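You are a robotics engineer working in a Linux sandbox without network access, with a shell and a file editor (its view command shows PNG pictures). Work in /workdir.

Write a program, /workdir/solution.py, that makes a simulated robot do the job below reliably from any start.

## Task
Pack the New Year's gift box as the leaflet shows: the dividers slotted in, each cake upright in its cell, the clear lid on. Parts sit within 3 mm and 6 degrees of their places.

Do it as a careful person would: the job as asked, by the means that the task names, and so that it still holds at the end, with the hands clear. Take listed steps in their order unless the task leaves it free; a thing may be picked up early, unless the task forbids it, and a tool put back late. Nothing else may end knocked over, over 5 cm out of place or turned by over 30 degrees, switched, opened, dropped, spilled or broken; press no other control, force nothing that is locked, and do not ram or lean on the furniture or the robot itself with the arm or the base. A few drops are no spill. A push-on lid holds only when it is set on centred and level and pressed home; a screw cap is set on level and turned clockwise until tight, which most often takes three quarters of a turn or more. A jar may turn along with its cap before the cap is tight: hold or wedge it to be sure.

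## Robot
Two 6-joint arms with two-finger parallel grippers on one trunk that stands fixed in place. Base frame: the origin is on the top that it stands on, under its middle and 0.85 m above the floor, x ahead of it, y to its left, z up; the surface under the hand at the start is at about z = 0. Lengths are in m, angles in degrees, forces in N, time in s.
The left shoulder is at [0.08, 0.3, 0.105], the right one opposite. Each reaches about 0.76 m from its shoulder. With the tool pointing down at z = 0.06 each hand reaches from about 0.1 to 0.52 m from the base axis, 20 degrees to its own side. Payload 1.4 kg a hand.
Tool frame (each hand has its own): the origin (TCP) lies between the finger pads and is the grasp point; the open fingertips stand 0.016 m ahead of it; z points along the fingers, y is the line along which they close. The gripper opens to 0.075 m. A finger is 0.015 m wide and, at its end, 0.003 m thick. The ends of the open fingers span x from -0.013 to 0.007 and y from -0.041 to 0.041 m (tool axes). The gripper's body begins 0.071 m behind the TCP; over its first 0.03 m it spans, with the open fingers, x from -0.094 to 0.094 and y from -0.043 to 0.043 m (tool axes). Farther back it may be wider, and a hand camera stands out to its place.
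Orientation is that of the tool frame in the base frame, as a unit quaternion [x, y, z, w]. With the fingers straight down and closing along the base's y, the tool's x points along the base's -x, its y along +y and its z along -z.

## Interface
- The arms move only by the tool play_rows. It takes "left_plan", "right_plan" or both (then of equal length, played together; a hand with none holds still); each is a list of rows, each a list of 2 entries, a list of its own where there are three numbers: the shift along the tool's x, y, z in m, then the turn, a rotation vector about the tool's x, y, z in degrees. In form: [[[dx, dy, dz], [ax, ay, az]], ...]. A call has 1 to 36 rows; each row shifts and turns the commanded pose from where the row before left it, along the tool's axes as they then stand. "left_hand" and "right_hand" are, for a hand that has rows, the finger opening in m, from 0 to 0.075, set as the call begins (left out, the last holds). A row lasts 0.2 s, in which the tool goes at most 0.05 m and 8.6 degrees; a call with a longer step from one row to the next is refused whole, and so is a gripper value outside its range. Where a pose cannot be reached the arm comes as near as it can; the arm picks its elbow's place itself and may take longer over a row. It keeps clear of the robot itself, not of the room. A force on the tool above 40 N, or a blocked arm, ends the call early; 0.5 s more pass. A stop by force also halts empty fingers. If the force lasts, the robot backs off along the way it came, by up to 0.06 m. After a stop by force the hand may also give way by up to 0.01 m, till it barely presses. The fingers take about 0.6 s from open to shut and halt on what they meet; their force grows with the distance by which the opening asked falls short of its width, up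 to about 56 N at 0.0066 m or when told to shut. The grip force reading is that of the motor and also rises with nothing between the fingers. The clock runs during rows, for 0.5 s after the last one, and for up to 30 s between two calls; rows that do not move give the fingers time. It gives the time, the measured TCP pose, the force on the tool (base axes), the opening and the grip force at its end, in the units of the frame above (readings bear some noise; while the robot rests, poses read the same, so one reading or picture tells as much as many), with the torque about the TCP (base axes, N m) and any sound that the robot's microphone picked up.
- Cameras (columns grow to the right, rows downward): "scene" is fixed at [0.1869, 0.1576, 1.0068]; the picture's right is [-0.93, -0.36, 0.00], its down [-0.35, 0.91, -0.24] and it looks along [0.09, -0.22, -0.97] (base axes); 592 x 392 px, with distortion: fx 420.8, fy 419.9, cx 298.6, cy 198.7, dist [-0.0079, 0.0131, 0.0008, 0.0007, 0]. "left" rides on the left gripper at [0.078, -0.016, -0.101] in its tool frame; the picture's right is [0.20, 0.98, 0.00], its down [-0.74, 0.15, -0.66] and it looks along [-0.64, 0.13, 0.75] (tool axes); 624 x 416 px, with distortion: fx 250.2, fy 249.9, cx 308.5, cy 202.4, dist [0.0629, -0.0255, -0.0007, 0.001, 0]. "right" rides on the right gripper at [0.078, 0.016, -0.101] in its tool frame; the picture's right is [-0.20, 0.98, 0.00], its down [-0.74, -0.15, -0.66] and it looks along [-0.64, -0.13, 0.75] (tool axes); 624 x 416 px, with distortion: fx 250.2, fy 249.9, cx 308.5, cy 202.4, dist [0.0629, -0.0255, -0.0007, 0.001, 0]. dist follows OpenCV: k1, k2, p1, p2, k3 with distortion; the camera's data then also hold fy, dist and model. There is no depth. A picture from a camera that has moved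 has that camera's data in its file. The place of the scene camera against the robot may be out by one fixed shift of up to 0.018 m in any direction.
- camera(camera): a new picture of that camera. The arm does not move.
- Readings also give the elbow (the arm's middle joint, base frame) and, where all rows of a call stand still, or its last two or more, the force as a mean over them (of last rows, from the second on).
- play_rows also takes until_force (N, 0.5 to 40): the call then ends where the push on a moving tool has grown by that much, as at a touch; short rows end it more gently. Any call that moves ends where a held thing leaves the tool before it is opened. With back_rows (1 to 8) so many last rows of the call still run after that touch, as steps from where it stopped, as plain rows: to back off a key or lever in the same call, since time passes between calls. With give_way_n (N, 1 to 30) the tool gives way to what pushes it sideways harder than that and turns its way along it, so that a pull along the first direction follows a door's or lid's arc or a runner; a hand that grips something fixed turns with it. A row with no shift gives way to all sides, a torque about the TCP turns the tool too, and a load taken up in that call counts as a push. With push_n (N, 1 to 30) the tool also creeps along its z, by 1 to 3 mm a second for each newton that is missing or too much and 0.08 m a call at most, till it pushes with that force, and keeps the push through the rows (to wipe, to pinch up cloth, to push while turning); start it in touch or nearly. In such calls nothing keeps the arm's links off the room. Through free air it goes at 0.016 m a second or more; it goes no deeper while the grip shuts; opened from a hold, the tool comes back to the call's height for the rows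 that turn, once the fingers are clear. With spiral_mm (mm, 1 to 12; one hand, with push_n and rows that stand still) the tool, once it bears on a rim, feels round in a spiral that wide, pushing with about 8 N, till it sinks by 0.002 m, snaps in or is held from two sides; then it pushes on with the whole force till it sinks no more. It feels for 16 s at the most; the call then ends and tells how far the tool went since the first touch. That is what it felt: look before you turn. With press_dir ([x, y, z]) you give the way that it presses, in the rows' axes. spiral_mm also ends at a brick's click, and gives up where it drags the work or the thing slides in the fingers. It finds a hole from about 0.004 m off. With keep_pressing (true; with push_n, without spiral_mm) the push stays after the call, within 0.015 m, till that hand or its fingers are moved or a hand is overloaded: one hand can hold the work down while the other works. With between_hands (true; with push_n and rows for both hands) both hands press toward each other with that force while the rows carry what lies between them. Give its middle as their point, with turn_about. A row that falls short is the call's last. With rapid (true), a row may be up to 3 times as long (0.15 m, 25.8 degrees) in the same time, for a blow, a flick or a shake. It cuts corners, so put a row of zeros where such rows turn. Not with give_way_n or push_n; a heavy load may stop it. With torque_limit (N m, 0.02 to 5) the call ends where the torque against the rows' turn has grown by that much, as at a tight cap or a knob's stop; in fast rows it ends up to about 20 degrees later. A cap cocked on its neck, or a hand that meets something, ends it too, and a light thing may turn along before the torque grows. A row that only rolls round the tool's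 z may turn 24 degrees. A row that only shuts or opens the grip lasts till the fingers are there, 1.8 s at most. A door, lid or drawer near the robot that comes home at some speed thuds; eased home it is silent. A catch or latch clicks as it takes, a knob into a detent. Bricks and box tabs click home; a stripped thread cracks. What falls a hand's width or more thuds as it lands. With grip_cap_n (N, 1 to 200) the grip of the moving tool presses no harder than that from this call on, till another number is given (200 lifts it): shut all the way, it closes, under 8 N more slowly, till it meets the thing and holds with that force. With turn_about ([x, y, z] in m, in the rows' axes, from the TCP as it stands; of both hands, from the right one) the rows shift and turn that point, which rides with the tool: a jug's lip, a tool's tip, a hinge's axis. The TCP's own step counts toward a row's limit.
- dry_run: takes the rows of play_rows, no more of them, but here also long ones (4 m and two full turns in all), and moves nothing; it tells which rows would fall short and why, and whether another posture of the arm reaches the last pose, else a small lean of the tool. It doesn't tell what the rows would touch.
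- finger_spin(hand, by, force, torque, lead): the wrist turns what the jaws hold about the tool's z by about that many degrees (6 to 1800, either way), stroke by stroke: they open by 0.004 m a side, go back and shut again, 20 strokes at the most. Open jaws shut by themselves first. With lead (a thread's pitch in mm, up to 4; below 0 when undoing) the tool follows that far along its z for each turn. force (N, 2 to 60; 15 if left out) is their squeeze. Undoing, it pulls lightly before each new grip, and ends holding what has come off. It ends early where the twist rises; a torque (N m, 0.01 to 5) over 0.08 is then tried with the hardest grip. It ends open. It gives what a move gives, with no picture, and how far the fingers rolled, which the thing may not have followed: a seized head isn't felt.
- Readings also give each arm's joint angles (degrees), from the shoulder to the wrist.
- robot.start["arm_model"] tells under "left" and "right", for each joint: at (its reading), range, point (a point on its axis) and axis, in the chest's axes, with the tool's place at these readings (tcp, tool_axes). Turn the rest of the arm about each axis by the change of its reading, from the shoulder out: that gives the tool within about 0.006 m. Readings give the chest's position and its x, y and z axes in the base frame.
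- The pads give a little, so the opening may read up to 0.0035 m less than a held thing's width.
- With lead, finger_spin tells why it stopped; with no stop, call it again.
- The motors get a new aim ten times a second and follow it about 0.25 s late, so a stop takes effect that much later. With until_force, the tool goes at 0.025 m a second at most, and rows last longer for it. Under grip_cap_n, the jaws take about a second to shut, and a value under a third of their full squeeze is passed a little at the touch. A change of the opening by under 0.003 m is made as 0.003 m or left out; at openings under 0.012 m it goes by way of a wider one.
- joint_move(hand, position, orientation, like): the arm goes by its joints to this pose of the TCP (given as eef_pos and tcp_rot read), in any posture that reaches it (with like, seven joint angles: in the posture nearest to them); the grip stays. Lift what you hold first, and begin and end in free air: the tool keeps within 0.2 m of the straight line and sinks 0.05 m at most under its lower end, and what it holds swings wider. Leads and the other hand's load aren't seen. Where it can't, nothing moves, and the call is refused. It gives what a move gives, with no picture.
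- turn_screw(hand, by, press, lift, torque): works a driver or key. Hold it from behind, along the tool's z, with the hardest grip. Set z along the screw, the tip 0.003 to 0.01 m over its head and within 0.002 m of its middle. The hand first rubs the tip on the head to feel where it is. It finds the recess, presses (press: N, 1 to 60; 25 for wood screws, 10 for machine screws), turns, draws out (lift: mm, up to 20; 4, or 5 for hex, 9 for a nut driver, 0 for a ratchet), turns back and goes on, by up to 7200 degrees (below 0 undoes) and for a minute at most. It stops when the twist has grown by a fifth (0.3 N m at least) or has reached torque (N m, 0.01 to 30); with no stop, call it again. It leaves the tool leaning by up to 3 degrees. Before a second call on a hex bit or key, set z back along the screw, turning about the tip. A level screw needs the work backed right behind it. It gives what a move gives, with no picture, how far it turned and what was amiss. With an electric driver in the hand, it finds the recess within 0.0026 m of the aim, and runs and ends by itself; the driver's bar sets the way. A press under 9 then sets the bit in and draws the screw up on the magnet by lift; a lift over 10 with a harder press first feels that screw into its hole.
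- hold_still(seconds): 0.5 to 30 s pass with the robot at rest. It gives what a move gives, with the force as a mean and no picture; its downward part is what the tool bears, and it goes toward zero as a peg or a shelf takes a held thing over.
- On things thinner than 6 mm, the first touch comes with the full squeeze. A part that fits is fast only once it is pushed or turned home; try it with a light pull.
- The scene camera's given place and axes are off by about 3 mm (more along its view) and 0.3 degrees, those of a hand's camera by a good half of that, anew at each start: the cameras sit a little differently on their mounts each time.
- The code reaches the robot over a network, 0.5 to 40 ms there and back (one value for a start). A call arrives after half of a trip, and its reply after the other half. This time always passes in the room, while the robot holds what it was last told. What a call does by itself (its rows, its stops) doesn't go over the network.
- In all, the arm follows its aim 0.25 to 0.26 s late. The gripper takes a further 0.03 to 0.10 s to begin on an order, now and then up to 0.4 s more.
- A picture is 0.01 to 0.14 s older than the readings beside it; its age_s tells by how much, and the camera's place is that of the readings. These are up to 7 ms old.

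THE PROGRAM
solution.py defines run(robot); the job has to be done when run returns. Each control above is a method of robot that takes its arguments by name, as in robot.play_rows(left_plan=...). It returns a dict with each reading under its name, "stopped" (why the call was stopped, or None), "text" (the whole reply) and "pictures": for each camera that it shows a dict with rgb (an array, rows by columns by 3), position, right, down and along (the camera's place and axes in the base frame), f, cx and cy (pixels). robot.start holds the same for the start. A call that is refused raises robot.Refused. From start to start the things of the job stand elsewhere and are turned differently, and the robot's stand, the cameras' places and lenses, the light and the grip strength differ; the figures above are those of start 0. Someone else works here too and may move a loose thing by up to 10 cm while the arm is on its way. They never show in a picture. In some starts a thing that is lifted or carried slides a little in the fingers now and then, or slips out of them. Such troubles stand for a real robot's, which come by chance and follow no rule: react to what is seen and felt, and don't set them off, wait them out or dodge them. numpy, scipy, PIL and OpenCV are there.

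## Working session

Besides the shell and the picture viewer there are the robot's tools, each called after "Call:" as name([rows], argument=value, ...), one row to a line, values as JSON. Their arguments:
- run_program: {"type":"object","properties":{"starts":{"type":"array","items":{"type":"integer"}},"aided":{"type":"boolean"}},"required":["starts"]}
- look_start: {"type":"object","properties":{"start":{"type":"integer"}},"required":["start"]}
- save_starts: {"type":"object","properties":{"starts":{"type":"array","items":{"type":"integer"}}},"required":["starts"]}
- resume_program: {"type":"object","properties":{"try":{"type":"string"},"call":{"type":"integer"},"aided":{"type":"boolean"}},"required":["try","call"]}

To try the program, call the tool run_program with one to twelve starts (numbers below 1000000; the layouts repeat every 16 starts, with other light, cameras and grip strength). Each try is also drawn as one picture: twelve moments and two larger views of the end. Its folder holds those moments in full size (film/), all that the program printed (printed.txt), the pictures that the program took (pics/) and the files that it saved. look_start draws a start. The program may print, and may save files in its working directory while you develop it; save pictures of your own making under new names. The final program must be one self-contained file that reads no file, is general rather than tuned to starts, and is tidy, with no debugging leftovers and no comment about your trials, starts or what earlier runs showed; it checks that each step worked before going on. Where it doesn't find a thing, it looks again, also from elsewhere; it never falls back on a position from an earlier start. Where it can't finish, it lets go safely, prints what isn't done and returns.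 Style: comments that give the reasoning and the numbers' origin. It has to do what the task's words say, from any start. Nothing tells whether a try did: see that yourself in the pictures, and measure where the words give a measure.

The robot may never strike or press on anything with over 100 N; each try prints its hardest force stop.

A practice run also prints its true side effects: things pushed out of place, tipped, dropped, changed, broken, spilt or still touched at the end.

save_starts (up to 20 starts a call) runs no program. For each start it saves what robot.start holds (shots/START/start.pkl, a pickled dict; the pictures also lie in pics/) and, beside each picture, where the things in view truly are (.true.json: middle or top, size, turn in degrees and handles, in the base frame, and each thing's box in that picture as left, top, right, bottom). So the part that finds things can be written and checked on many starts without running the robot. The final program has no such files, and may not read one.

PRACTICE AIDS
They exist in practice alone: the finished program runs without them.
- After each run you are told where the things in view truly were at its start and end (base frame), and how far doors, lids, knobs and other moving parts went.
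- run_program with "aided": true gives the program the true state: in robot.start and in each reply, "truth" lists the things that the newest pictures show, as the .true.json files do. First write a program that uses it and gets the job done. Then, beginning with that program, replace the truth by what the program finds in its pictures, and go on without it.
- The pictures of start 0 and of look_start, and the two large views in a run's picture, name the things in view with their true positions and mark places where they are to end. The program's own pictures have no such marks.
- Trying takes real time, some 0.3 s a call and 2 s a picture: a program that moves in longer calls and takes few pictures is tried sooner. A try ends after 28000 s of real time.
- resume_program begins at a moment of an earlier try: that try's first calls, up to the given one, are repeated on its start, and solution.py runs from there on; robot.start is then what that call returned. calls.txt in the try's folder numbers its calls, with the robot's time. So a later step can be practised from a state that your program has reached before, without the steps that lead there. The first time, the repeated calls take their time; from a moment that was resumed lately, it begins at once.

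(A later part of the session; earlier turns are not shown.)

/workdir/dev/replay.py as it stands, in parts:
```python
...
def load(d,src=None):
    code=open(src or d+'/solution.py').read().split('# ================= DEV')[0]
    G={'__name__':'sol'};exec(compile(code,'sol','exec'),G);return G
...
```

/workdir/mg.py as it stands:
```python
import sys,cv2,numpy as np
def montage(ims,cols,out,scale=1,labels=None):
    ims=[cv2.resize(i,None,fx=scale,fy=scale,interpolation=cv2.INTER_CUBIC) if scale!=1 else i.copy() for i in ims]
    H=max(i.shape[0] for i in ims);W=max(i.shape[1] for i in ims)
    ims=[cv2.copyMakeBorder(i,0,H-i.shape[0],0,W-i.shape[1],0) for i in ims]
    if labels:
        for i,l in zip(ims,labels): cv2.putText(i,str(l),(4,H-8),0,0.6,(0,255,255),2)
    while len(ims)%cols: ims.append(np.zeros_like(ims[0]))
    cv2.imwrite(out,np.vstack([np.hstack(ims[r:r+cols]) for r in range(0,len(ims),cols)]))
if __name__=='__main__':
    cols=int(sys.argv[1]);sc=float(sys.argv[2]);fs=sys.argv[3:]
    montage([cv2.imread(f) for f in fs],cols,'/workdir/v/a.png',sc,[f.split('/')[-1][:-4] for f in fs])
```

```bash
cd /workdir; cat src/p3.py src/p4.py
```

```text
# ---------------------------------------------------------------- the arms

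JOINTS = [0, 1, 3, 4, 5, 6]  # the third of the seven readings is a fixed dummy
WIDE = 75  # the full opening

# How far a joint's command must lead it before friction lets it move, and half
# the play of its gear (weight keeps shoulder and elbow on one flank); both
# measured by stepping the joints to and fro.
FRICTION = np.array([0.4, 1.0, 0.9, 0.67, 0.6, 0.6])
SAG = np.array([0, -0.12, -0.11, -0.04, 0, 0])  # the lead that the arm's weight asks for
PLAY = np.array([0.17, 0, 0, 0.17, 0.17, 0.17])
# Steps smaller than this move the tool by under 0.3 mm, and friction would
# spoil more than they mend.
LEAST_STEP = np.array([0.04, 0.05, 0.05, 0.1, 0.12, 0.2])

# Likely sizes of the terms of a joint's error, in the order of Arm.true_pose:
# what wanders from move to move, play, zero, four waves of the gear, and the
# bending that comes with the angle of each joint (per 100 degrees).
JOINT_DOUBTS = [0.1, 0.06, 2.5] + [0.35] * 4 + [0.4] * 6
# The same for the hand on the wrist, and for the scene camera's place, which
# sets the frame that things are found in.
HAND_DOUBTS = [1.5, 1.5, 1.5, 0.15, 0.15, 0.15]
FRAME_DOUBTS = [10, 10, 2, 0.05, 0.05, 0.5]
TERMS = 6 * len(JOINT_DOUBTS)


class Halted(Exception):
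    """The robot ended a move early: a knock, or the load left the fingers."""


class Arm:
    """One arm, moved to true poses through a Kalman filter over its errors."""

    def __init__(self, robot, side):
        self.robot, self.side = robot, side
        start = robot.start
        model = start["arm_model"][side]
        chest = np.array(start["chest position"])
        axes = np.array(model["axis"])[JOINTS]
        self.axes = axes / np.linalg.norm(axes, axis=1, keepdims=True)
        self.pivots = 1000 * (np.array(model["point"])[JOINTS] + chest)
        self.home = np.array(model["at"])[JOINTS]
        self.limits = np.array(model["range"])[JOINTS].T
        turn = Rotation.from_matrix(np.array(model["tool_axes"]).T).as_rotvec(degrees=True)
        self.home_pose = rigid(1000 * (model["tcp"] + chest), turn)

        self.errors = np.zeros(TERMS + 12)
        self.errors[1:TERMS:len(JOINT_DOUBTS)] = -PLAY
        self.covariance = spread(*JOINT_DOUBTS * 6, *HAND_DOUBTS, *FRAME_DOUBTS)
        self.sightings = 0  # how many pictures have corrected them
        self.angles = self.home
        self.flanks = np.zeros(6)  # where each gear stands in its play, -1 to 1
        self.leads = np.array([SAG - FRICTION, SAG + FRICTION])  # going down, going up
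        self.command = self.home
        self.in_step = True  # whether self.command is what the robot holds
        self.opening, self.squeeze = 1000 * start[side + "_opening"], 0

        # The camera sits some 2 mm off its stated place; the fingers in its
        # picture show by how much.
        picture = Picture(start["pictures"][side])
        self.mount = inverse(self.home_pose) @ picture.pose
        self.mount_covariance = spread(2, 2, 2, 0.17, 0.17, 0.17)
        self.place_camera(picture)

    def place_camera(self, picture):
        fit = Fit(picture, FingerShape(self.mount), np.eye(4), self.mount_covariance)
        if fit.good(30, 0.6):
            self.mount = self.mount @ inverse(fit.pose)
            self.mount_covariance = fit.covariance

    # -- kinematics

    def chain(self, angles):
        """The tool's pose at these joint angles, and its motion per degree of each."""
        pose, axes, pivots = np.eye(4), [], []
        for axis, pivot, turn in zip(self.axes, self.pivots, angles - self.home):
            axes.append(pose[:3, :3] @ axis)
            pivots.append(moved(pose, pivot))
            step = rigid(turn=axis * turn)
            step[:3, 3] = pivot - step[:3, :3] @ pivot
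            pose = pose @ step
        pose = pose @ self.home_pose
        shifts = np.radians(np.cross(axes, pose[:3, 3] - np.array(pivots)))
        return pose, np.hstack([shifts, axes]).T

    def true_pose(self, angles, errors=None):
        """Where the tool truly is when the joints read angles; as chain."""
        errors = self.errors if errors is None else errors
        phase = np.radians(angles)
        terms = np.c_[np.ones(6), self.flanks, np.ones(6), np.sin(phase), np.cos(phase),
                      np.sin(2 * phase), np.cos(2 * phase),
                      np.tile((angles - self.home) / 100, (6, 1))]
        pose, motion = self.chain(angles + (terms * errors[:TERMS].reshape(6, -1)).sum(1))
        return nudge(errors[-6:]) @ pose @ nudge(errors[-12:-6]), motion

    @property
    def pose(self):
        return self.true_pose(self.angles)[0]

    @property
    def camera(self):
        return self.pose @ self.mount

    def solve(self, goal, angles=None, margin=2.0, model=None):
        """The readings at which the tool is at goal, and how far it falls short.

        The joints stay margin inside their ranges, which leaves room for the
        command's lead.  At a joint's end it is mostly the tilt that gives.
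        """
        angles = self.angles if angles is None else angles
        low, high = self.limits[0] + margin, self.limits[1] - margin
        for _ in range(25):
            pose, motion = (model or self.true_pose)(angles)
            miss = np.r_[goal[:3, 3] - pose[:3, 3], six_of(goal @ inverse(pose))[3:]]
            step = np.linalg.solve(motion.T @ motion + 1e-3 * np.eye(6), motion.T @ miss)
            stuck = (angles >= high) & (step > 0) | (angles <= low) & (step < 0)
            if stuck.any():
                step = np.linalg.lstsq(motion * ~stuck, miss, rcond=1e-3)[0]
            angles = np.clip(angles + step / max(1, abs(step).max() / 20), low, high)
            if abs(step).max() < 0.003:
                break
        return angles, np.linalg.norm(miss)

    def elbow_bend(self, goal, margin=5.0):
        """The elbow's angle with the tool at goal (14 is straight); 0 if out of reach."""
        # Upper arm and forearm are 516 long; they end 47 beside the tool's axis, 240 back.
        wrist = moved(goal, (0, 0, -240)) - self.pivots[0] * (1, 1, 0)
        if np.hypot(np.linalg.norm(wrist[:2]), wrist[2] - self.pivots[1, 2]) > 530:
            return 0
        angles = np.r_[self.bearing(goal[:3, 3]), self.home[1:]]
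        angles, short = self.solve(goal, angles, margin)
        return angles[2] if short < 0.5 else 0

    def bearing(self, place):
        """The direction from the arm's foot to a place."""
        x, y = place[:2] - self.pivots[0, :2]
        return np.degrees(np.arctan2(y, x))

    # -- learning its errors

    def expect(self, pose):
        """A pose in the camera's frame, and how it is nudged by each of the errors."""
        def seen(errors):
            return inverse(self.true_pose(self.angles, errors)[0] @ self.mount) @ pose

        guess = seen(self.errors)
        return guess, slopes(lambda errors: six_of(inverse(guess) @ seen(errors)), self.errors)[1]

    def sight(self, picture, shape, pose, hidden):
        """Correct the errors by a picture of a shape that stands at a known pose."""
        guess, slope = self.expect(pose)
        before = slope @ self.covariance @ slope.T
        fit = Fit(picture, shape, guess, before, hidden)
        # 40 is far beyond the 22 that six honest errors pass once in 1000 times.
        if not fit.good(35, 0.55) or fit.change @ np.linalg.solve(before, fit.change) > 40:
            return
        gain = self.covariance @ slope.T @ np.linalg.inv(before)
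        for _ in range(3):
            self.errors = self.errors + gain @ six_of(inverse(pose) @ self.camera @ fit.pose)
        self.covariance = self.covariance - gain @ (before - fit.covariance) @ gain.T
        self.sightings += 1

    def wander(self, travel):
        """Forget the wandering part of the errors as the joints travel."""
        places = np.arange(0, TERMS, len(JOINT_DOUBTS))
        kept = np.ones(len(self.errors))
        kept[places] = np.exp(-(abs(travel) + 0.5) / 4)
        self.errors = self.errors * kept
        self.covariance = self.covariance * np.outer(kept, kept)
        self.covariance[places, places] += JOINT_DOUBTS[0] ** 2 * (1 - kept[places] ** 2)

    # -- moving

    def read(self, reply, turning_points=(), expected=None):
        """Take in a reply's readings, after a move by way of these joint angles."""
        turn = Rotation.from_quat(reply[self.side + "_tcp_rot"]).as_rotvec(degrees=True)
        pose = rigid(1000 * np.array(reply[self.side + "_eef_pos"]), turn)
        # The pose reads finer than the joint angles do.
        coarse = np.array(reply[self.side + "_joint angles"])[JOINTS]
        angles = self.solve(pose, coarse, -5, self.chain)[0]
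        self.wander(angles - self.angles)
        for point in [point + angles - expected for point in turning_points] + [angles]:
            self.flanks = np.clip(self.flanks + (point - self.angles) / PLAY.max(), -1, 1)
            self.angles = point
        self.opening = 1000 * reply[self.side + "_opening"]
        self.squeeze = reply[self.side + "_grip_force"]

    def play(self, commands, **options):
        """Play rows through these joint commands; returns the last reply."""
        rows, pose = [], self.chain(self.command)[0]
        for command in commands:
            goal = self.chain(command)[0]
            whole = six_of(inverse(pose) @ goal)
            # A row may go 50 mm and 8.6 degrees.
            parts = 1 + int(max(np.linalg.norm(whole[:3]) / 48, np.linalg.norm(whole[3:]) / 8.3))
            for left in range(parts, 0, -1):
                row = six_of(inverse(pose) @ goal) / left
                rows.append([(row[:3] / 1000).tolist(), row[3:].tolist()])
                pose = pose @ nudge(row)
        self.command = commands[-1]
        for first in range(0, len(rows), 36):
            options[self.side + "_plan"] = rows[first:first + 36]
            try:
                reply = self.robot.play_rows(**options)
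            except self.robot.Refused as refusal:
                raise Halted(refusal) from refusal
            if reply["stopped"] or "out of reach" in reply["text"]:
                self.read(reply)
                self.command, self.in_step = self.angles, False
                raise Halted(reply["stopped"] or "out of reach")
        return reply

    def turn_joints(self, aims, pace=40, opening=None, touching=False):
        """Turn the joints through these angles, the tool at most pace mm a row.

        Each leg is straight in the joints, so each joint turns one way and its
        friction and play can be taken up, in a row of its own, before it starts.
        A joint that is to stay gets no lead: then friction holds it against
        the 0.8 mm or so by which the robot's aim scatters.
        """
        commands, stops = [self.command], []
        at = reading = self.angles
        for aim in aims:
            travel = np.where(abs(aim - at) < LEAST_STEP, 0, aim - at)
            way = np.sign(travel)
            taken_up = at + PLAY * abs(way) * (way - self.flanks)
            ready, done = (angles + self.lead(way, angles) for angles in (taken_up, taken_up + travel))
            if abs(ready - commands[-1]).max() > 0.3:
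                commands.append(ready)
            leg = six_of(inverse(self.chain(at)[0]) @ self.chain(at + travel)[0])
            length = max(np.linalg.norm(leg[:3]), 5.5 * np.linalg.norm(leg[3:]))
            count = 1 + int(1.5 * length / pace)  # the eased leg's top speed is 1.5 its mean
            for share in np.arange(1, count + 1) / count:
                commands.append(ready + (done - ready) * share ** 2 * (3 - 2 * share))
            at = at + travel
            reading = np.where(way, taken_up + travel, reading)
            stops.append(reading)
        options = {} if opening is None else {self.side + "_hand": opening / 1000}
        commands = np.clip(commands[1:] + commands[-1:], *(self.limits + [[0.2], [-0.2]]))
        self.read(self.play(commands, **options), stops[:-1], reading)
        if not touching:
            # Friction differs from robot to robot; a joint that stuck needs more at once.
            surprise = self.command - self.angles - self.lead(way, self.angles)
            stuck = (surprise * way > 0.7 * abs(travel)) & (abs(travel) > 0.2)
            gain = np.where(stuck, 0.5, 0.12 * (abs(travel) > 0.5))
            self.leads += (way == [[-1], [1]]) * gain * surprise.clip(-0.6, 0.6)

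    def lead(self, way, angles):
        """How far the command must lead joints that turn this way (-1, 0 or 1)."""
        down, up = self.leads
        # The shoulder's friction grows with its load: a sixth per 100 mm of reach.
        wrist = moved(self.chain(angles)[0], (0, 0, -200))
        load = 1 + (np.linalg.norm(wrist[:2] - self.pivots[0, :2]) - 300) / 600
        return (up + down) / 2 + way * (up - down) / 2 * (1, load, 1, 1, 1, 1)

    def go(self, *goals, **how):
        """Move the tool through true poses."""
        aims = [self.angles]
        for goal in goals:
            aims.append(self.solve(goal, aims[-1])[0])
        self.turn_joints(aims[1:], **how)

    def trim(self, point, shift, turn):
        """Shift a point that rides with the tool sideways, and turn it about the upright.

        The wrist alone does this, as it slips less than shoulder and elbow do;
        the price is a tilt of 0.3 degrees per mm.
        """
        pose, motion = self.true_pose(self.angles)
        turns = motion[3:, 3:].T
        shifts = motion[:3, 3:].T + np.radians(np.cross(turns, point - pose[:3, 3]))
        travel = np.linalg.solve(np.c_[shifts[:, :2], turns[:, 2]].T, np.r_[shift[:2], turn])
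        self.turn_joints([self.angles + np.r_[0, 0, 0, travel]])

    def stand(self, **options):
        """Play one row that does not move the arm."""
        # With the last move's lead left in its command, it would creep on by up to 6.
        resting = self.angles + self.lead(0, self.angles)
        if abs(self.command - resting).max() > 0.3:
            with suppress(Halted):
                self.read(self.play([resting]))
        # The robot takes a soft cake that yields for a lost one; the squeeze will tell.
        with suppress(Halted):
            self.read(self.play([self.command], **options))

    def set_fingers(self, opening, force=200):
        self.stand(**{self.side + "_hand": min(opening, WIDE) / 1000}, grip_cap_n=force)

    def pinch(self, opening):
        """Close the fingers to about this opening, and no farther.

        Fingers that a thing keeps from reaching their order clench by several
        mm more.  A stroke of 2 is made as 3, so with that they do reach it.
        """
        if self.opening < opening + 5.5:
            self.set_fingers(opening + 6)
        self.set_fingers(opening + 3)
        self.set_fingers(self.opening - 2.05)

    def feel(self, count):
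        """The squeeze as a mean of some readings; a single one scatters by 0.35 N."""
        squeezes = [self.squeeze]
        while len(squeezes) < count:
            self.stand()
            squeezes.append(self.squeeze)
        return np.mean(squeezes)

    def get_in_step(self):
        """After a halt the robot's command is unknown: set it anew.  Needs free air."""
        if self.in_step:
            return
        pose = self.chain(self.angles)[0]
        with suppress(self.robot.Refused):  # then it is tried again on the next trip
            reply = self.robot.joint_move(
                hand=self.side, position=(pose[:3, 3] / 1000).tolist(),
                orientation=Rotation.from_matrix(pose[:3, :3]).as_quat().tolist(),
                like=np.insert(self.angles, 2, 0).tolist())
            self.command, self.in_step = self.angles, True
            self.read(reply)

    # -- the hand

    def picture(self):
        """A picture from the hand's camera, with the hand itself marked as hidden."""
        picture = Picture(self.robot.camera(camera=self.side)["pictures"][self.side])
        pieces = [moved(inverse(self.mount), piece) for piece in hand_pieces(self.opening)]
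        picture.hidden = picture.covering(pieces, 3)
        picture.hidden[345:] = 1  # the gripper's body fills the rows below
        return picture


def hand_pieces(opening):
    """Convex pieces round the fingers and the rail that they ride on (tool frame)."""
    knee = [(7, 0, -11), (7, 7.5, -11), (-28, 0, -11), (-28, 7.5, -11)]
    tip = knee + [(7, 0, 16), (7, 3, 16), (-7, 0, 14), (-7, 3, 14)]
    root = knee + [(7, 0, -70), (7, 26, -54), (7, 26, -70), (-49, 2, -34), (-49, 26, -60)]
    fingers = [(np.array(piece) + (0, opening / 2, 0)) * (1, side, 1)
               for piece in (tip, root) for side in (1, -1)]
    return fingers + [np.array([(x, y, z) for x in (7, -20) for y in (-50, 50) for z in (-62, -100)])]


# ---------------------------------------------------------------- the things

TRAY = 11  # height of the tray's top, which everything stands on
FLOOR = 5  # of the box's floor, and of the flange that the lid stands on, over that


class Kind(NamedTuple):
    """What is known about a kind of part, and how it is handled."""
    name: str
    shape: Shape
    half: tuple  # its footprint: a rectangle,
    radius: float  # widened by this much all round
    height: float
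    grip: tuple  # the point between the pads, in its own frame
    width: float  # the opening at which the pads hold it
    force: float  # the squeeze that it is held with
    gape: float  # the opening to come at it with

    @property
    def round(self):
        return self.radius > 0

    @property
    def foot(self):
        return rectangle(*np.add(self.half, 0.7 * self.radius), 0)


def cake_kind(name, shape, width):
    # In its cell a cake stands 11 above the dividers; the fingertips, 5 below
    # the pads' middle, stay over those.  A cake weighs some 0.2 N; 7 N dent it.
    return Kind(name, shape, (0, 0), 16.5, 38, (0, 0, 33), width, 0.8, 54)


def divider_kind(name, length, slotted):
    # Held 65 from its near end, that end is right under the camera, and the
    # fingers come down in the middle of a cell.  In the rack the cards are 32 apart.
    return Kind(name, card_shape(length, slotted), (length / 2, 1), 0, 27, (65 - length / 2, 0, 20), 2, 30, 22)


LONG = divider_kind("long divider", 174, 27)
SHORT = divider_kind("short divider", 86, 0)
GREEN = cake_kind("green tea cake", cup_cake_shape("green"), 31.5)
PINK = cake_kind("strawberry cake", cup_cake_shape("pink"), 31.5)
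CANELE = cake_kind("canele", Shape("brown", [lathe([(16.3, 1.2), (14.2, 31.7), (13, 36.1)])]), 29.4)
LID = Kind("lid", LidShape(), (51.5, 95.5), 0, 66, (0, 0, 58), 28, 10, 56)
GIFT_BOX = Kind("box", BOX, (52.5, 96.5), 0, 43, (0, 0, 0), 0, 0, 0)  # as high as its cakes

# The leaflet's steps: each part and its pose in the box's frame, where x leads
# away from the robot and y to its left.  The cells are 44 apart.
STEPS = (
    [(LONG, upright((0, 0, FLOOR), 90))]
    + [(SHORT, upright((0, y, FLOOR))) for y in (44, 0, -44)]
    + [(kind, upright((22, y, FLOOR)))
       for kind, y in zip((GREEN, CANELE, PINK, CANELE), (66, 22, -22, -66))]
    + [(kind, upright((-22, y, FLOOR)))
       for kind, y in zip((CANELE, PINK, CANELE, GREEN), (66, 22, -22, -66))]
    + [(LID, upright((0, 0, FLOOR)))])

# The box's walls, for what they hide: each along the x of its own frame.
WALLS = [(Shape("box", [prism(rectangle(half, 1.5, 0), (0, 0, 27), 200)]), upright(place, yaw))
         for side in (1, -1)
         for half, place, yaw in ((91, (45.5 * side, 0, 0), 90), (47, (0, 89.5 * side, 0), 0))]

# The tray, 330 x 500, in the frame of the box that is bracketed to it.
TRAY_LOW, TRAY_HIGH = np.array([-70, -151]), np.array([260, 349])


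class Thing:
    def __init__(self, kind, pose):
        self.kind, self.pose = kind, pose

    @property
    def place(self):
        return self.pose[:3, 3]

    def distance(self, points):
        """How far points lie from the footprint, seen from above."""
        outside = abs(moved(inverse(self.pose), points)[..., :2]) - self.kind.half
        return np.linalg.norm(outside.clip(0), axis=-1) - self.kind.radius


class TopView:
    """The scene picture as if seen from straight above, 2 mm to the cell."""

    def __init__(self, picture):
        self.picture = picture
        self.grid = np.stack(np.meshgrid(np.arange(60., 680, 2), np.arange(-460., 460, 2), [0],
                                         indexing="ij"), -1)[:, :, 0]

    def filled(self, colour, heights):
        """For each cell, how far the colour shows at all of these heights above it."""
        picture, layers = self.picture, []
        for height in heights:
            pixels = picture.project(moved(inverse(picture.pose), self.grid + (0, 0, TRAY + height)))
            shown = picture.shows(pixels.reshape(-1, 2), picture.hidden).reshape(pixels.shape[:2])
            layers.append(sampled(picture.likeness(colour), pixels) * shown)
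        return np.min(layers, 0)

    def candidates(self, kind, half, heights, allowed, count):
        """The best poses of a patch of the kind's colour: full inside, bare round it."""
        view = self.filled(kind.shape.colour, heights)
        size = int(np.linalg.norm(half) / 2) + 6
        cells = self.grid[:2 * size + 1, :2 * size + 1] - self.grid[size, size]
        yaws = [0] if kind.round else np.arange(-90, 90, 3)
        scores = []
        for yaw in yaws:
            local = abs(moved(upright((0, 0, 0), -yaw), cells)[..., :2])
            beyond = (np.linalg.norm(local, axis=-1) - half[0] if kind.round
                      else (local - half).max(-1))
            inside, around = beyond < 0, (beyond > 3) & (beyond < 10)
            scores.append(cv2.filter2D(view, -1, inside / inside.sum() - around / around.sum()))
        best, yaws = np.max(scores, 0) * allowed, np.take(yaws, np.argmax(scores, 0))
        for _ in range(count):
            cell = np.unravel_index(best.argmax(), best.shape)
            if best[cell] < 0.4:  # a true patch scores 0.5 to 0.95, the rack's wood 0.3
                return
            thing = Thing(kind, upright(self.grid[cell] + (0, 0, TRAY), yaws[cell]))
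            yield thing
            best = best * (thing.distance(self.grid) > 14)

    def find(self, kind, half, heights, allowed, count):
        """Up to count things of a kind, set exactly by their outlines."""
        things = []
        for thing in self.candidates(kind, np.array(half), heights, allowed, count):
            guess = inverse(self.picture.pose) @ thing.pose
            fit = Fit(self.picture, kind.shape, guess, spread(4, 4, 0.01, 0.01, 0.01, 3))
            thing.pose = upright(moved(thing.pose, fit.change[:3]),
                                 0 if kind.round else yaw_of(thing.pose) + fit.change[5])
            if fit.good(10, 0.4):
                things.append(thing)
        return things

    def box(self):
        boxes = self.find(GIFT_BOX, (50, 94), (3, 22), self.grid[..., 0] < 420, 1)
        return boxes[0] if boxes else None

    def loose_things(self, box, kinds):
        """Those of these parts that stand on the tray; round it, other things look alike."""
        local = moved(inverse(box.pose), self.grid)[..., :2]
        allowed = np.all((local > TRAY_LOW + 12) & (local < TRAY_HIGH - 8), -1)
        allowed &= box.distance(self.grid) > 5
        things = []
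        card, cake = (7, 13, 19, 24), (4, 17, 30)
        for kind, half, heights in (
                (LID, (52, 8), (42,)), (LONG, (87, 3), card), (SHORT, (43, 3), card),
                (GREEN, (15, 15), cake), (PINK, (15, 15), cake), (CANELE, (15, 15), cake)):
            for thing in self.find(kind, half, heights, allowed, kinds.count(kind)):
                things.append(thing)
                allowed = allowed & (thing.distance(self.grid) > 12)
        return things
```

```bash
cd /workdir; cat src/p5.py | sed -n 1,270p
```

```text
# ---------------------------------------------------------------- the job

PADS = (0, 0, 11)  # tool frame: the part of the fingers that takes hold
TIPS = np.array([(7, 0, 16), (-7, 0, 14)])  # the corners of their ends
# The gripper's body, as the robot's description bounds it.
BODY = np.array([(x, y, -71) for x in (-94, -47, 0, 47, 94) for y in (-43, 0, 43)], float)
LEANS = (0, 8, 16, 24, 32)  # leaning outward, a hand reaches up to 130 farther
RELAY_COST = 10  # a second grasp is about as risky as an elbow at 58 degrees over the box


def hand_pose(point, yaw, lean):
    """The tool with its pads at point, the fingers leaning toward the direction yaw."""
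    return upright(point, yaw) @ rigid(turn=(0, 180 - lean, 0)) @ inverse(rigid(PADS))


def hold_of(kind, twist, lean):
    """The tool in the part's frame.  Leaning lowers the tips' near corner, so rise."""
    return hand_pose(np.add(kind.grip, (0, 0, lean / 12)), twist, lean)


class Lost(Exception):
    """The load is no longer between the fingers."""


class Move(NamedTuple):
    """How one arm takes a thing, at the pose start, to the pose goal."""
    cost: float
    arm: Arm
    thing: Thing
    hold: np.ndarray
    start: np.ndarray
    goal: np.ndarray


class Job:
    def __init__(self, robot):
        self.robot = robot
        self.arms = [Arm(robot, "right"), Arm(robot, "left")]
        self.box, self.loose, self.packed = None, [], []
        self.load = None  # the thing in hand
        self.gripped = None  # its shape between the fingers
        self.seat = self.held = None  # its pose in the tool frame: as gripped, as last seen
        self.busy = list(self.arms)  # those that are not parked
        self.eye = Picture(robot.start["pictures"]["scene"]).pose[:3, 3]
        self.swung = False  # whether the parked arms must swing out of the picture

    # -- getting about

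    def clear(self, pose, opening, ignore=(), gap=9):
        """Whether the hand and its load keep gap away from everything at this pose."""
        for arm in self.arms:
            # The robot won't bring a hand's camera within about 90 of an arm's foot.
            offset = (pose @ arm.mount)[:3, 3] - arm.pivots[0] * (1, 1, 0)
            if np.linalg.norm(offset[:2]) < 100 and offset[2] < 210:
                return False
        points = [BODY, *hand_pieces(opening)[:4]]
        if self.load:
            foot = self.load.kind.foot
            rim = np.vstack([foot] + [dots(a, b, 12) for a, b in zip(foot, np.roll(foot, 1, 0))])
            points.append(moved(self.held, rim))
        points = moved(pose, np.vstack(points))
        x, y, z = moved(inverse(self.box.pose), points).T
        # Behind the tray leans the leaflet, at 65 degrees; left of it stands the
        # scale, 70 above it; on the right lie flat packets.
        if np.any((x > 268 + 0.47 * z) | (y > TRAY_HIGH[1] + 20) & (z < 70 + gap)
                  | (y < TRAY_LOW[1] - 10) & (z < 35 + gap)):
            return False
        return not any(np.any((thing.distance(points) < gap) & (z < thing.kind.height + gap))
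                       for thing in [self.box] + self.loose if thing not in (*ignore, self.load))

    def travel(self, arm, goal, opening=None):
        """Go to goal, or above it: at the lowest level that passes over everything."""
        for other in self.busy:
            if other is not arm:
                self.park(other)
        self.busy = [arm]
        start, gape = arm.pose, max(arm.opening, opening or 0)
        count = 2 + int(np.linalg.norm(six_of(inverse(start) @ goal) * (1, 1, 1, 2, 2, 2)) / 10)
        lowest = min(start[2, 3], goal[2, 3])
        if self.load:
            # Whatever may have been moved meanwhile, only the lid's bow is over 48 high.
            lowest = max(lowest, (upright((0, 0, TRAY + 50)) @ inverse(self.held))[2, 3])
        for level in np.arange(lowest, 170, 6):
            ends = [raised(pose, max(0, level - pose[2, 3])) for pose in (start, goal)]
            first, last = (arm.solve(pose)[0] for pose in ends)
            if all(self.clear(arm.true_pose(angles)[0], gape)
                   for angles in np.linspace(first, last, count)):
                break
        if ends[0][2, 3] > start[2, 3] + 2:
            arm.go(ends[0], pace=20)
        arm.get_in_step()
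        arm.go(ends[1], pace=25 if self.load else 40, opening=opening)

    def park(self, arm):
        """Draw the arm back beside the tray, out of the other's way and of the picture."""
        outward, foot = np.sign(arm.pivots[0, 1]), arm.pivots[0] * (1, 1, 0)
        # Folded, it stays over its own foot.  If the scene camera stands behind
        # it, it also has to swing out and stretch, to take its elbow out of the view.
        stops = [(20, 200), (70, 300)] if self.swung and outward * self.eye[1] > 0 else [(20, 200)]
        goals = [upright(foot, outward * turn) @ hand_pose((reach, 0, 140), 0, 0) for turn, reach in stops]
        if np.linalg.norm(arm.pose[:3, 3] - goals[-1][:3, 3]) > 30:
            if arm.pose[2, 3] < 110:
                arm.go(raised(arm.pose, 115 - arm.pose[2, 3]), pace=25)
            arm.get_in_step()
            arm.go(*goals, opening=WIDE)
        arm.in_step = False  # a halt of the other arm resets this one's command too
        self.busy = [other for other in self.busy if other is not arm]

    # -- looking

    def in_box(self, pose):
        return self.box.distance(pose[:3, 3]) == 0

    def overviews(self):
        """Pictures of the whole tray: from the scene camera, then from each hand."""
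        for _ in range(2):
            for arm in self.arms:
                self.park(arm)
            yield Picture(self.robot.camera(camera="scene")["pictures"]["scene"])
            self.swung = True  # something is missing; an elbow may hide it
        for arm in self.arms if self.box else ():
            middle = moved(self.box.pose, np.r_[(TRAY_LOW + TRAY_HIGH) / 2, 0])
            turned = upright(arm.pivots[0] * (1, 1, 0), arm.bearing(middle))
            self.calibrate(arm)
            self.travel(arm, turned @ hand_pose((330, 0, 190), 0, 25), WIDE)
            yield self.look(arm)

    def survey(self, kind):
        """Find the loose parts: all of them if possible, and at least one of this kind."""
        astray = [thing for thing in self.loose if self.in_box(thing.pose)]
        due = [step[0] for step in STEPS[len(self.packed):]]
        for number, picture in enumerate(self.overviews()):
            view = TopView(picture)
            if not any(arm.sightings for arm in self.arms):  # from then on it is their landmark
                self.box = view.box() or self.box
            if self.box is None:
                continue
            found = astray + view.loose_things(self.box, due)
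            if number > 1:  # a hand sees only a part of the tray
                found += [thing for thing in self.loose if thing.kind is not kind
                          and all(other.distance(thing.place) > 15 for other in found)]
            self.loose = found
            if any(thing.kind is kind for thing in found) and (number or len(found) >= len(due)):
                return
        raise Unfinished(f"no {kind.name if self.box else 'box'} is to be seen")

    def look(self, arm):
        """Take a picture from the hand, and correct the arm by the box if it shows."""
        picture = arm.picture()
        things = [(thing.kind.shape, inverse(arm.camera) @ thing.pose)
                  for thing in self.packed if thing.kind.round]
        if self.load:
            things.append((self.gripped, inverse(arm.mount) @ self.held))
        pieces = [piece for shape, pose in things for piece in shape.seen_from(pose)]
        arm.sight(picture, BOX, self.box.pose, picture.covering(pieces, 4))
        picture.pose = arm.camera
        return picture

    def calibrate(self, arm):
        """See the box from three sides, so that the arm learns its errors."""
        # From afar the hand stays short and leans, or it would neither reach the box nor see it.
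        reaches = (-20, 0), (0, 0), (20, 0), (20, 12), (20, 24), (50, 24), (80, 32), (120, 40)
        for turn, height in (0, 125), (40, 100), (-40, 100), (0, 90), (20, 140), (-20, 140):
            if arm.sightings >= 3:
                break
            yaw = arm.bearing(self.box.place) + turn
            for short, lean in reaches:
                goal = upright(self.box.place, yaw) @ hand_pose((-short, 0, height), 0, lean)
                if arm.elbow_bend(goal) > 40:
                    self.travel(arm, goal, WIDE)
                    arm.place_camera(self.look(arm))
                    break
        if arm.sightings < 3:
            raise Unfinished(f"the {arm.side} hand's camera does not make out the box")

    def screen(self, arm, picture, thing, pose):
        """A mask of where a thing at pose has no outline to be seen."""
        eye, place = arm.camera[:3, 3], pose[:3, 3]
        walls = [(shape, self.box.pose @ where) for shape, where in WALLS]
        pieces = []
        for shape, where in walls + [(other.kind.shape, other.pose)
                                     for other in self.loose + self.packed if other is not thing]:
            eye_at, thing_at = moved(inverse(where), [eye, place])
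            if shape.colour in ("box", "gold"):
                in_front = eye_at[1] * thing_at[1] < 0
            else:
                in_front = eye_at[:2] @ thing_at[:2] < 0
            # Where things of one colour overlap, there is no edge between them.
            if in_front or shape.colour == thing.kind.shape.colour:
                pieces += shape.seen_from(inverse(arm.camera) @ where)
        return picture.covering(pieces)

    def follow(self, arm, thing, doubt):
        """Look at a standing thing and note where it is; False if it isn't there."""
        picture = self.look(arm)
        height = TRAY + FLOOR * self.in_box(thing.pose)
        level = raised(thing.pose, height - thing.place[2])
        guess, slope = arm.expect(level)
        before = slope @ arm.covariance @ slope.T + spread(doubt, doubt, 0.5, 0.3, 0.3, doubt / 3)
        fit = Fit(picture, thing.kind.shape, guess, before, self.screen(arm, picture, thing, level))
        if fit.good(20, 0.45):
            turn = 0 if thing.kind.round else fit.change[5]
            thing.pose = upright(moved(level, fit.change[:3]), yaw_of(level) + turn)
        return fit.good(20, 0.45)

    def follow_load(self, arm):
        """Look at the load and note how it sits in the fingers; False if it isn't made out."""
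        picture = self.look(arm)
        screen = self.screen(arm, picture, self.load, arm.pose @ self.held)
        pads = inverse(self.seat) @ rigid(PADS)
        _, slope = slopes(lambda six: six_of(pads @ nudge(six) @ inverse(pads)), np.zeros(6))
        # It can slide and pivot in the pads' plane; a card can do nothing else.
        give = 0.2 if self.load.kind in (LONG, SHORT) else 1
        firm, slid = (Fit(picture, self.gripped, inverse(arm.mount) @ self.seat,
                          slope @ spread(play, give, play, give, 1.3 * play, give) @ slope.T, screen)
                      for play in (0.8, 5))
        # The freer fit scatters by 1 mm and, for a cake, 1.5 degrees, so a slide has
        # to be well beyond that and to fit far better.  The tilt of a card or the
        # lid in full view is good to 0.7 degrees, and can be taken as it comes.
        slide = abs(np.linalg.solve(slope, slid.change))
        shifted = ((np.linalg.norm(slide[:3]) > 3 or slide[4] > 4)
                   and slid.good(max(25, firm.met + 15), max(0.65, firm.share + 0.2)))
        pivoted = (not self.load.kind.round and slide[4] > 2.1
                   and slid.good(45, max(0.7, firm.share - 0.03)))
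        if shifted or pivoted:
            self.seat = self.held = arm.mount @ slid.pose
        elif firm.good(15, 0.5):
            self.held = arm.mount @ firm.pose
        else:
            return False
        return True

    # -- planning

    def stance(self, arm, thing, hold, pose):
        """The easiest way to hold a thing at pose's place: (cost, its pose), or None.

        The robot's aim scatters the more in the joints, the straighter the elbow
        is, so a straight elbow costs; over the box twice as much as elsewhere.
        """
        in_box = self.in_box(pose)
        bearing = arm.bearing(pose[:3, 3]) - yaw_of(hold) - 180
        if thing.kind.round:
            yaws = bearing + np.array([0, 25, -25, 50, -50, 75, -75])
        else:
            yaws = yaw_of(pose) + np.array([0, 180])
        for turn, yaw in sorted((abs(wrapped(yaw - bearing)), yaw) for yaw in yaws):
            turned = upright(pose[:3, 3], yaw)
            if self.clear(turned @ hold, thing.kind.gape, [thing] + [self.box] * int(in_box), 4):
                bend = arm.elbow_bend(turned @ hold)
                if bend and arm.elbow_bend(raised(turned @ hold, 45), 3) > 30:
                    return turn / 20 + (1 + in_box) * (max(0, 80 - bend) / 10) ** 2, turned
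                if thing.kind.round:
                    break
        return None

    def plan(self, things, goal):
        """The easiest Move of one of these things to goal, or None."""
        kind, moves = things[0].kind, []
        twists = (0, 20, -20, 40, -40, 60, -60) if kind is LID else (0,)
        for arm, twist, lean in product(self.arms, twists, LEANS):
            hold = hold_of(kind, twist, lean)
            end = self.stance(arm, things[0], hold, goal)
            for thing in things if end else ():
                start = self.stance(arm, thing, hold, thing.pose)
                if start:
                    cost = (start[0] + end[0] + (lean / 14) ** 2 + (arm not in self.busy)
                            + np.linalg.norm(thing.place - goal[:3, 3]) / 200)
                    moves.append(Move(cost, arm, thing, hold, start[1], end[1]))
        return min(moves, key=lambda move: move.cost, default=None)
```

```bash
cd /workdir; cat src/p5.py | sed -n 271,520p; cat src/log.py; cat dev/check.py
```

```text
    def free_places(self, kind):
        """Bare places on the tray for a kind of thing, those between the arms first."""
        (x0, y0), (x1, y1) = TRAY_LOW + 45, TRAY_HIGH - 45
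        places = moved(self.box.pose, np.mgrid[x0:x1:15, y0:y1:15, :1].reshape(3, -1).T)
        room = np.min([thing.distance(places) for thing in [self.box] + self.loose], 0)
        places = places[room > 48]
        reach = [np.linalg.norm(places[:, :2] - arm.pivots[0, :2], axis=1) for arm in self.arms]
        return places[np.argsort(np.max(reach, 0))]

    def choose(self, things, goal):
        """The next Move: to goal, or to a place from which the other arm does better."""
        best = self.plan(things, goal)
        least = best.cost if best else np.inf
        if least > RELAY_COST and things[0].kind.round:
            for place in self.free_places(things[0].kind)[:1]:
                between = Thing(things[0].kind, upright(place))
                first, second = self.plan(things, between.pose), self.plan([between], goal)
                if first and second and first.cost + second.cost + RELAY_COST < least:
                    return first
        return best

    # -- handling

    def take(self, move):
        """Grasp a thing.  False if it isn't where it was, or isn't held."""
        arm, thing, kind = move.arm, move.thing, move.thing.kind
        thing.pose = move.start
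        # Between its neighbours in the box, a cake leaves 6 mm a side for the fingers.
        gape = min(kind.gape, 41) if kind.round and self.in_box(thing.pose) else kind.gape
        over = kind.height - kind.grip[2] + 5  # the lift that brings the tips level with its top
        self.travel(arm, raised(thing.pose @ move.hold, over + 22), WIDE)
        if not self.follow(arm, thing, 7):
            return False
        arm.go(raised(thing.pose @ move.hold, over + 6), pace=15, opening=gape)
        for lift in (over + 6, 0):
            for _ in range(4):
                if not self.follow(arm, thing, 2):
                    return False
                goal = raised(thing.pose @ move.hold, lift)
                pads = moved(arm.pose, PADS)
                shift = moved(goal, PADS) - pads
                turn = six_of(goal @ inverse(arm.pose))[3:]
                level = abs(shift[2]) < (4 if lift else 1.5) and abs(turn[:2]).max() < 2.5
                if level and np.linalg.norm(shift[:2]) < (3 if lift else 1.8) and abs(turn[2]) < 2:
                    break
                if level:
                    arm.trim(pads, shift, turn[2])
                else:
                    arm.go(goal, pace=10)
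            if lift:
                arm.go(thing.pose @ move.hold, pace=10)
        if not self.close_on(arm, kind):
            return False
        # A cup cake gives by 1 mm of its 32, from top to foot.
        self.gripped = kind.shape.squeezed(0.97) if kind in (GREEN, PINK) else kind.shape
        # The pads have drawn the thing into their middle plane.
        self.load, self.held = thing, inverse(arm.pose) @ thing.pose
        self.seat = self.held = rigid(moved(self.held, kind.grip) * (0, -1, 0)) @ self.held
        return True

    def close_on(self, arm, kind):
        """Close the fingers with the kind's force; False if they don't meet its width."""
        if not kind.round:
            arm.set_fingers(0, kind.force)
            return abs(arm.opening - kind.width) < 8
        # A cap on the force is passed by far at the touch, so a cake is pinched
        # instead, 1 mm deeper each time, until the force is there.
        opening = kind.width
        for _ in range(6):
            arm.pinch(opening)
            if arm.feel(2) > kind.force:
                return arm.opening < 36
            opening = min(opening + 0.5, arm.opening) - 1
        return False

    def watch(self, arm):
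        """Look at the load; if it isn't made out, feel whether it is still there."""
        kind = self.load.kind
        if not self.follow_load(arm):
            # Empty fingers read about 0.1 N, or shut if they were told to.
            squeeze = arm.feel(4)
            empty = squeeze < 0.22 if kind.round else arm.opening < kind.width / 4
            if empty:
                raise Lost

    def aim(self, arm, goal, tolerance, below, above):
        """Bring the load's foot to goal, looking again after each step."""
        kind = self.load.kind
        for attempt in range(9):
            self.watch(arm)
            pose = arm.pose @ self.held
            off = moved(inverse(goal) @ pose, kind.foot) - kind.foot
            turn = six_of(goal @ inverse(pose))[3:]
            level = -below < off[:, 2].min() and off[:, 2].max() < above and abs(turn[:2]).max() < 3.5
            miss = np.linalg.norm(off[:, :2].mean(0)) if kind.round else abs(off[:, :2]).max()
            if level and miss < tolerance * (1 + attempt / 10):
                return True
            if level and miss < 5:
                arm.trim(pose[:3, 3], goal[:3, 3] - pose[:3, 3], turn[2] * (not kind.round))
            else:
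                arm.go(goal @ inverse(self.held), pace=12)
        return False

    def carry(self, arm, *poses, **how):
        """Move the load through these poses."""
        arm.go(*(pose @ inverse(self.held) for pose in poses), **how)

    def lower(self, arm, *poses, slack):
        """Lower the load through poses; False if a corner of it stays slack above the last."""
        self.carry(arm, *poses, pace=5, touching=True)
        self.watch(arm)
        return moved(inverse(poses[-1]) @ arm.pose @ self.held, self.load.kind.foot)[:, 2].max() < slack

    def slot_in(self, arm, goal):
        """Put a divider into its grooves.  The box's rim is 22 above its floor."""
        if self.load.kind is SHORT:
            entered = (self.aim(arm, raised(goal, 34), 1.1, 4.5, 6)
                       and self.lower(arm, raised(goal, 12), slack=7))
        else:
            # Its lower corners are square, with 1 mm to spare, and the grooves
            # are 3.5 deep.  So the near corner goes in first, halfway out of its
            # groove, and is drawn against the wall while the far one follows.
            def tilted(along, height, tilt):
                return goal @ rigid((along - 87, 0, height), (0, -tilt, 0)) @ rigid((87, 0, 0))

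            entered = (self.aim(arm, tilted(0.8, 29, 5), 1.0, 4, 6)
                       and self.lower(arm, tilted(0.8, 14.5, 5), slack=5.5)
                       and self.lower(arm, tilted(-3.5, 14, 5), tilted(-3.5, 11, 0), slack=8))
        # It either goes home, or stays 13 high on the end of a slot.
        return entered and self.lower(arm, raised(goal, -3), slack=9)

    def cover(self, arm, goal):
        """Put the lid on."""
        return (self.aim(arm, raised(goal, 45), 2.5, 4.5, 6)
                and self.lower(arm, raised(goal, 32), slack=8)
                and self.aim(arm, raised(goal, 32), 1.1, 4, 5)
                and self.lower(arm, raised(goal, 14), slack=7)
                and self.lower(arm, raised(goal, 3), slack=6)
                and self.aim(arm, raised(goal, 2), 1.3, 4, 4)
                and self.lower(arm, raised(goal, -3), slack=5.5))

    def set_in(self, arm, goal):
        """Stand a cake in its cell."""
        if not (self.aim(arm, raised(goal, 34), 2, 5, 6) and self.lower(arm, raised(goal, 16), slack=6)):
            return False
        # Fingers that open against the dividers, 27 high, take the box up with
        # them.  So the tips stay above those, even if the cake has to drop by 4.
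        tips = moved(inverse(self.held), TIPS)[:, 2].min()
        goal = raised(goal, np.clip(29.5 - tips, 1.5, 4))
        self.carry(arm, goal, pace=6, touching=True)
        return self.aim(arm, goal, 1.0, 2.2, 2.5)

    def set_down(self, arm, goal):
        """Stand the load on the tray, or a divider in its rack."""
        return self.aim(arm, raised(goal, 22), 2, 5, 6) and self.lower(arm, raised(goal, -1), slack=7)

    def put(self, arm, goal):
        """Lift the load and set it at goal; False if it won't go in."""
        kind = self.load.kind
        way = self.cover if kind is LID else self.set_in if kind.round else self.slot_in
        if not self.in_box(goal):
            way = self.set_down
        for attempt in range(6):
            with suppress(Halted):
                if attempt:
                    self.watch(arm)
                start = arm.pose @ self.held
                lift = max(TRAY + (47 if self.in_box(start) else 30) - start[2, 3], 10)
                self.carry(arm, raised(start, lift / 2), raised(start, lift), pace=10, touching=True)
                self.watch(arm)
                self.travel(arm, raised(goal, 45 if kind is LID else 36) @ inverse(self.held))
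                if way(arm, goal):
                    return True
        return False

    def let_go(self, arm):
        """Open by 4 or 5 mm a side, which the next cake leaves room for, and rise."""
        if self.load:
            pose = arm.pose @ self.held
            self.load.pose, self.load = upright(pose[:3, 3], yaw_of(pose)), None
        arm.set_fingers(max(arm.opening + 9, 14))
        start = arm.pose
        arm.go(raised(start, 15), raised(start, 30), pace=10)

    def carry_out(self, move):
        """Make a move.  What doesn't go in is put back, to be gripped anew."""
        with suppress(Halted, Lost):
            if self.take(move) and not self.put(move.arm, move.goal):
                self.put(move.arm, move.thing.pose)
        self.let_go(move.arm)

    def sits(self, arm, thing, goal):
        """Whether a thing that was just let go is seen at goal.

        3 mm are allowed, and one look can be off by 1.4.
        """
        misses = []
        for lift, doubt in ((0, 2), (20, 2), (20, 5)):
            if lift:
                arm.go(raised(arm.pose, lift), pace=20, opening=WIDE)
            if self.follow(arm, thing, doubt):
                misses.append((thing.place - goal[:3, 3])[:2])
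                if np.linalg.norm(np.mean(misses, 0)) < 1.5 + 0.2 * len(misses):
                    return True
        if not misses:
            self.loose.remove(thing)
        return False

    def step(self, kind, slot):
        """Pack one part, starting afresh whenever something goes amiss."""
        for _ in range(8):
            with suppress(Halted):
                self.survey(kind)
                goal = self.box.pose @ slot
                things = [thing for thing in self.loose if thing.kind is kind]
                move = self.choose([thing for thing in things if self.in_box(thing.pose)] or things, goal)
                if move is None:
                    raise Unfinished(f"no arm can bring a {kind.name} to its place")
                self.calibrate(move.arm)
                self.carry_out(move)
                if self.in_box(move.thing.pose) and self.sits(move.arm, move.thing, goal):
                    self.loose.remove(move.thing)
                    self.packed.append(move.thing)
                    return
        raise Unfinished(f"a {kind.name} could not be packed")


def run(robot):
    job = Job(robot)
    try:
        for kind, slot in STEPS:
            job.step(kind, slot)
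    except Unfinished as reason:
        left = ", ".join(kind.name for kind, _ in STEPS[len(job.packed):])
        print(f"Stopped, as {reason}.  Not packed: {left}.")
    for arm in job.arms:
        with suppress(Halted):
            job.park(arm)


# ================= DEV LOGGING (not part of the final program)
import pickle as _pk, traceback as _tb
_LOG=[]
def _strip(r):
    r=dict(r)
    if r.get('pictures'): r['pictures']={c:{k:v for k,v in p.items() if k!='rgb'} for c,p in r['pictures'].items()}
    return r
class _Rec:
    def __init__(s,robot): s._r=robot;s.start=robot.start;s.Refused=robot.Refused
    def __getattr__(s,n):
        f=getattr(s._r,n)
        def call(**k):
            try: r=f(**k)
            except s.Refused as e: _LOG.append((n,dict(k),str(e)));print(len(_LOG),'refused',str(e)[:80]);raise
            _LOG.append((n,dict(k),_strip(r)))
            if r.get('stopped'): print(len(_LOG),r['stopped'][:70])
            return r
        return call
def _tell(name):
    f=getattr(Job,name)
    def w(s,*a,**k):
        try: r=f(s,*a,**k)
        except Lost:
            if name=='put': print(len(_LOG),'lost',len(s.packed))
            raise
        if not r: print(len(_LOG),name,'no',len(s.packed))
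        return r
    setattr(Job,name,w)
for _n in 'take close_on put slot_in cover set_in set_down sits'.split(): _tell(_n)
_run=run
def run(robot):
    try: _run(_Rec(robot));_Rec(robot).camera(camera='scene')
    except Exception: print(_tb.format_exc()[-1500:])
    _pk.dump((robot.start,_LOG),open('log.pkl','wb'))
"""check.py PREFIX... : final offsets in the box frame, from the truth of aided runs"""
import pickle,glob,sys,numpy as np
SL={'long divider':[(0,0,30,90)],'short divider':[(0,y,30,0) for y in(44,0,-44)],'green tea cake':[(22,66,35,None),(-22,-66,35,None)],
'strawberry cake':[(22,-22,35,None),(-22,22,35,None)],'canele':[(22,22,35,None),(22,-66,35,None),(-22,66,35,None),(-22,-22,35,None)],'gift box lid':[(0,0,49,90)]}
def check(T,c,yaw):
    a=np.radians(yaw);R=np.array([[np.cos(a),np.sin(a)],[-np.sin(a),np.cos(a)]]);out=[];ok=True
    for n,S in SL.items():
        for x,y,z,w in S:
            C=[(R@(1000*np.array(t['centre'][:2])-c)-(x,y),t) for t in T if t['name']==n]
            if not C: out.append(n[0]+'?');ok=False;continue
            d,t=min(C,key=lambda e:np.linalg.norm(e[0]));m=np.linalg.norm(d);dz=1000*t['centre'][2]-z
            dw=0 if w is None else (t['yaw']-yaw-w+90)%180-90
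            bad=m>3 or abs(dz)>1.5 or abs(dw)>5 or t.get('tilt',0)>5;ok&=not bad
            out.append('%s%.1f'%('L' if 'lid' in n else n[0],m)+('!(%.0f,%.0f,%s)'%(dz,dw,t.get('tilt')) if bad else ''))
    return ('OK  ' if ok else 'BAD ')+' '.join(out)
if __name__=='__main__':
  for f in sorted(sum([glob.glob(f'/workdir/runs/{a}*/log.pkl') for a in sys.argv[1:]],[])):
    s,log=pickle.load(open(f,'rb'))
    R=[r for n,k,r in log if isinstance(r,dict)]
    b=[t for r in R for t in r.get('truth',[]) if t['name']=='gift box']
    if not b: print(f,'no truth');continue
    print(f[14:-8],len(log),check(R[-1]['truth'],1000*np.array(b[-1]['centre'][:2]),b[-1]['yaw']+90))
```

```bash
cd /workdir; cat runs/033_start125/printed.txt | tail -40; python3 - <<'E'
import pickle,glob,numpy as np
s,log=pickle.load(open('runs/033_start125/log.pkl','rb'))
print(len(log))
E
sed -n 1,60p dev/replay.py
```

```text
23 slot_in no 0
29 slot_in no 0
35 slot_in no 0
41 slot_in no 0
47 slot_in no 0
53 slot_in no 0
53 put no 0
138 slot_in no 2
144 slot_in no 2
150 slot_in no 2
156 slot_in no 2
162 slot_in no 2
168 slot_in no 2
168 put no 2
305 set_in no 5
311 set_in no 5
317 set_in no 5
323 set_in no 5
329 set_in no 5
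335 set_in no 5
335 put no 5
639 take no 11
672 lost 11
698 lost 11
720 lost 11
751 lost 11
808 cover no 12
813 cover no 12
818 cover no 12
823 cover no 12
828 cover no 12
833 cover no 12
833 put no 12
878
"""replay.py RUN [first last] : trace of a logged run; pictures of fits for calls first..last"""
import sys,os,pickle,glob,time
os.environ['PARTS']=''
from PIL import Image
import numpy as np, cv2
sys.path.insert(0,'/workdir')
from mg import montage
np.set_printoptions(precision=1,suppress=True,linewidth=220)
import re
V=os.environ.get('V')
class End(BaseException): pass
class Fake:
    class Refused(Exception): pass
    def __init__(s,d):
        s.start,s.log=pickle.load(open(d+'/log.pkl','rb'));s.n=0
        s.files=[f for f in sorted(glob.glob(d+'/pics/*.png'),key=lambda f:int(os.path.basename(f).split('_')[0])) if not os.path.basename(f).startswith('000')]
        s.k=0;s.truth=s.start.get('truth',[]);s.time=0
    def __getattr__(s,name):
        def call(**k):
            if s.n>=len(s.log): raise End()
            n,kk,r=s.log[s.n];s.n+=1
            if n!=name: print('DIVERGED',s.n,n,name);raise End()
            if isinstance(r,str): raise s.Refused(r)
            r=dict(r)
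            if r.get('pictures'):
                P={}
                for c,p in r['pictures'].items():
                    f=s.files[s.k];s.k+=1;assert c in f,(c,f)
                    P[c]=dict(p,rgb=np.array(Image.open(f).convert('RGB')))
                r['pictures']=P
            s.truth=r.get('truth',s.truth);s.time=r.get('time',s.time);s.last=r
            return r
        return call
def load(d,src=None):
    code=open(src or d+'/solution.py').read().split('# ================= DEV')[0]
    G={'__name__':'sol'};exec(compile(code,'sol','exec'),G);return G
def draw(pic,items=(),box=None,s=1.5,gam=.65,text=''):
    x0,y0,x1,y1=box or (0,0,pic.columns,pic.rows)
    im=((pic.rgb[y0:y1,x0:x1,::-1].clip(0,255)/255.)**gam*255).astype(np.uint8);im=cv2.resize(im,None,fx=s,fy=s,interpolation=cv2.INTER_CUBIC)
    for P,col in items:
        for p in P: cv2.circle(im,tuple(np.round(((np.array(p)-[x0,y0]+.5)*s-.5)*16).astype(int).clip(-10**6,10**6).tolist()),14,col,-1,16,4)
    cv2.putText(im,text,(4,16),0,.5,(0,255,255),1,16)
    return im
def marks(pic,shape,pose,hidden=0):
    out=[];hidden=pic.hidden|hidden
    for P,uv,n,F,l in shape.edge_sets(pic,pose,2):
        k=pic.shows(uv,hidden)
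        if not k.any(): continue
        f,ok=pic.find_edges(F,uv[k],n[k],2,l);ok&=abs(((f-uv[k])*n[k]).sum(1))<1
        out+=[(uv[k][ok],(0,255,0)),(uv[k][~ok],(255,255,0))]
    return out
def replay(d,first=10**9,last=0,src=None,trace=(0,10**9),hook=None):
    G=load(d,src);R=Fake(d);fits=[];S={}
    def say(*a):
        f=S.pop('f',[]) if a[0].strip() in('load','thing') else []
        if a[0].strip()=='go': S['f']=[]
        if trace[0]<=R.n<=trace[1]: print(re.sub(r'(?<=\d)\. ',' ',re.sub(' +',' ',' '.join(str(x) for x in(R.n,*a,*f)))).replace('[ ','['))
    F0=G['Fit'].__init__
    def init(s,pic,shape,guess,cov,hidden=0,*a,**k):
        F0(s,pic,shape,guess,cov,hidden,*a,**k)
```

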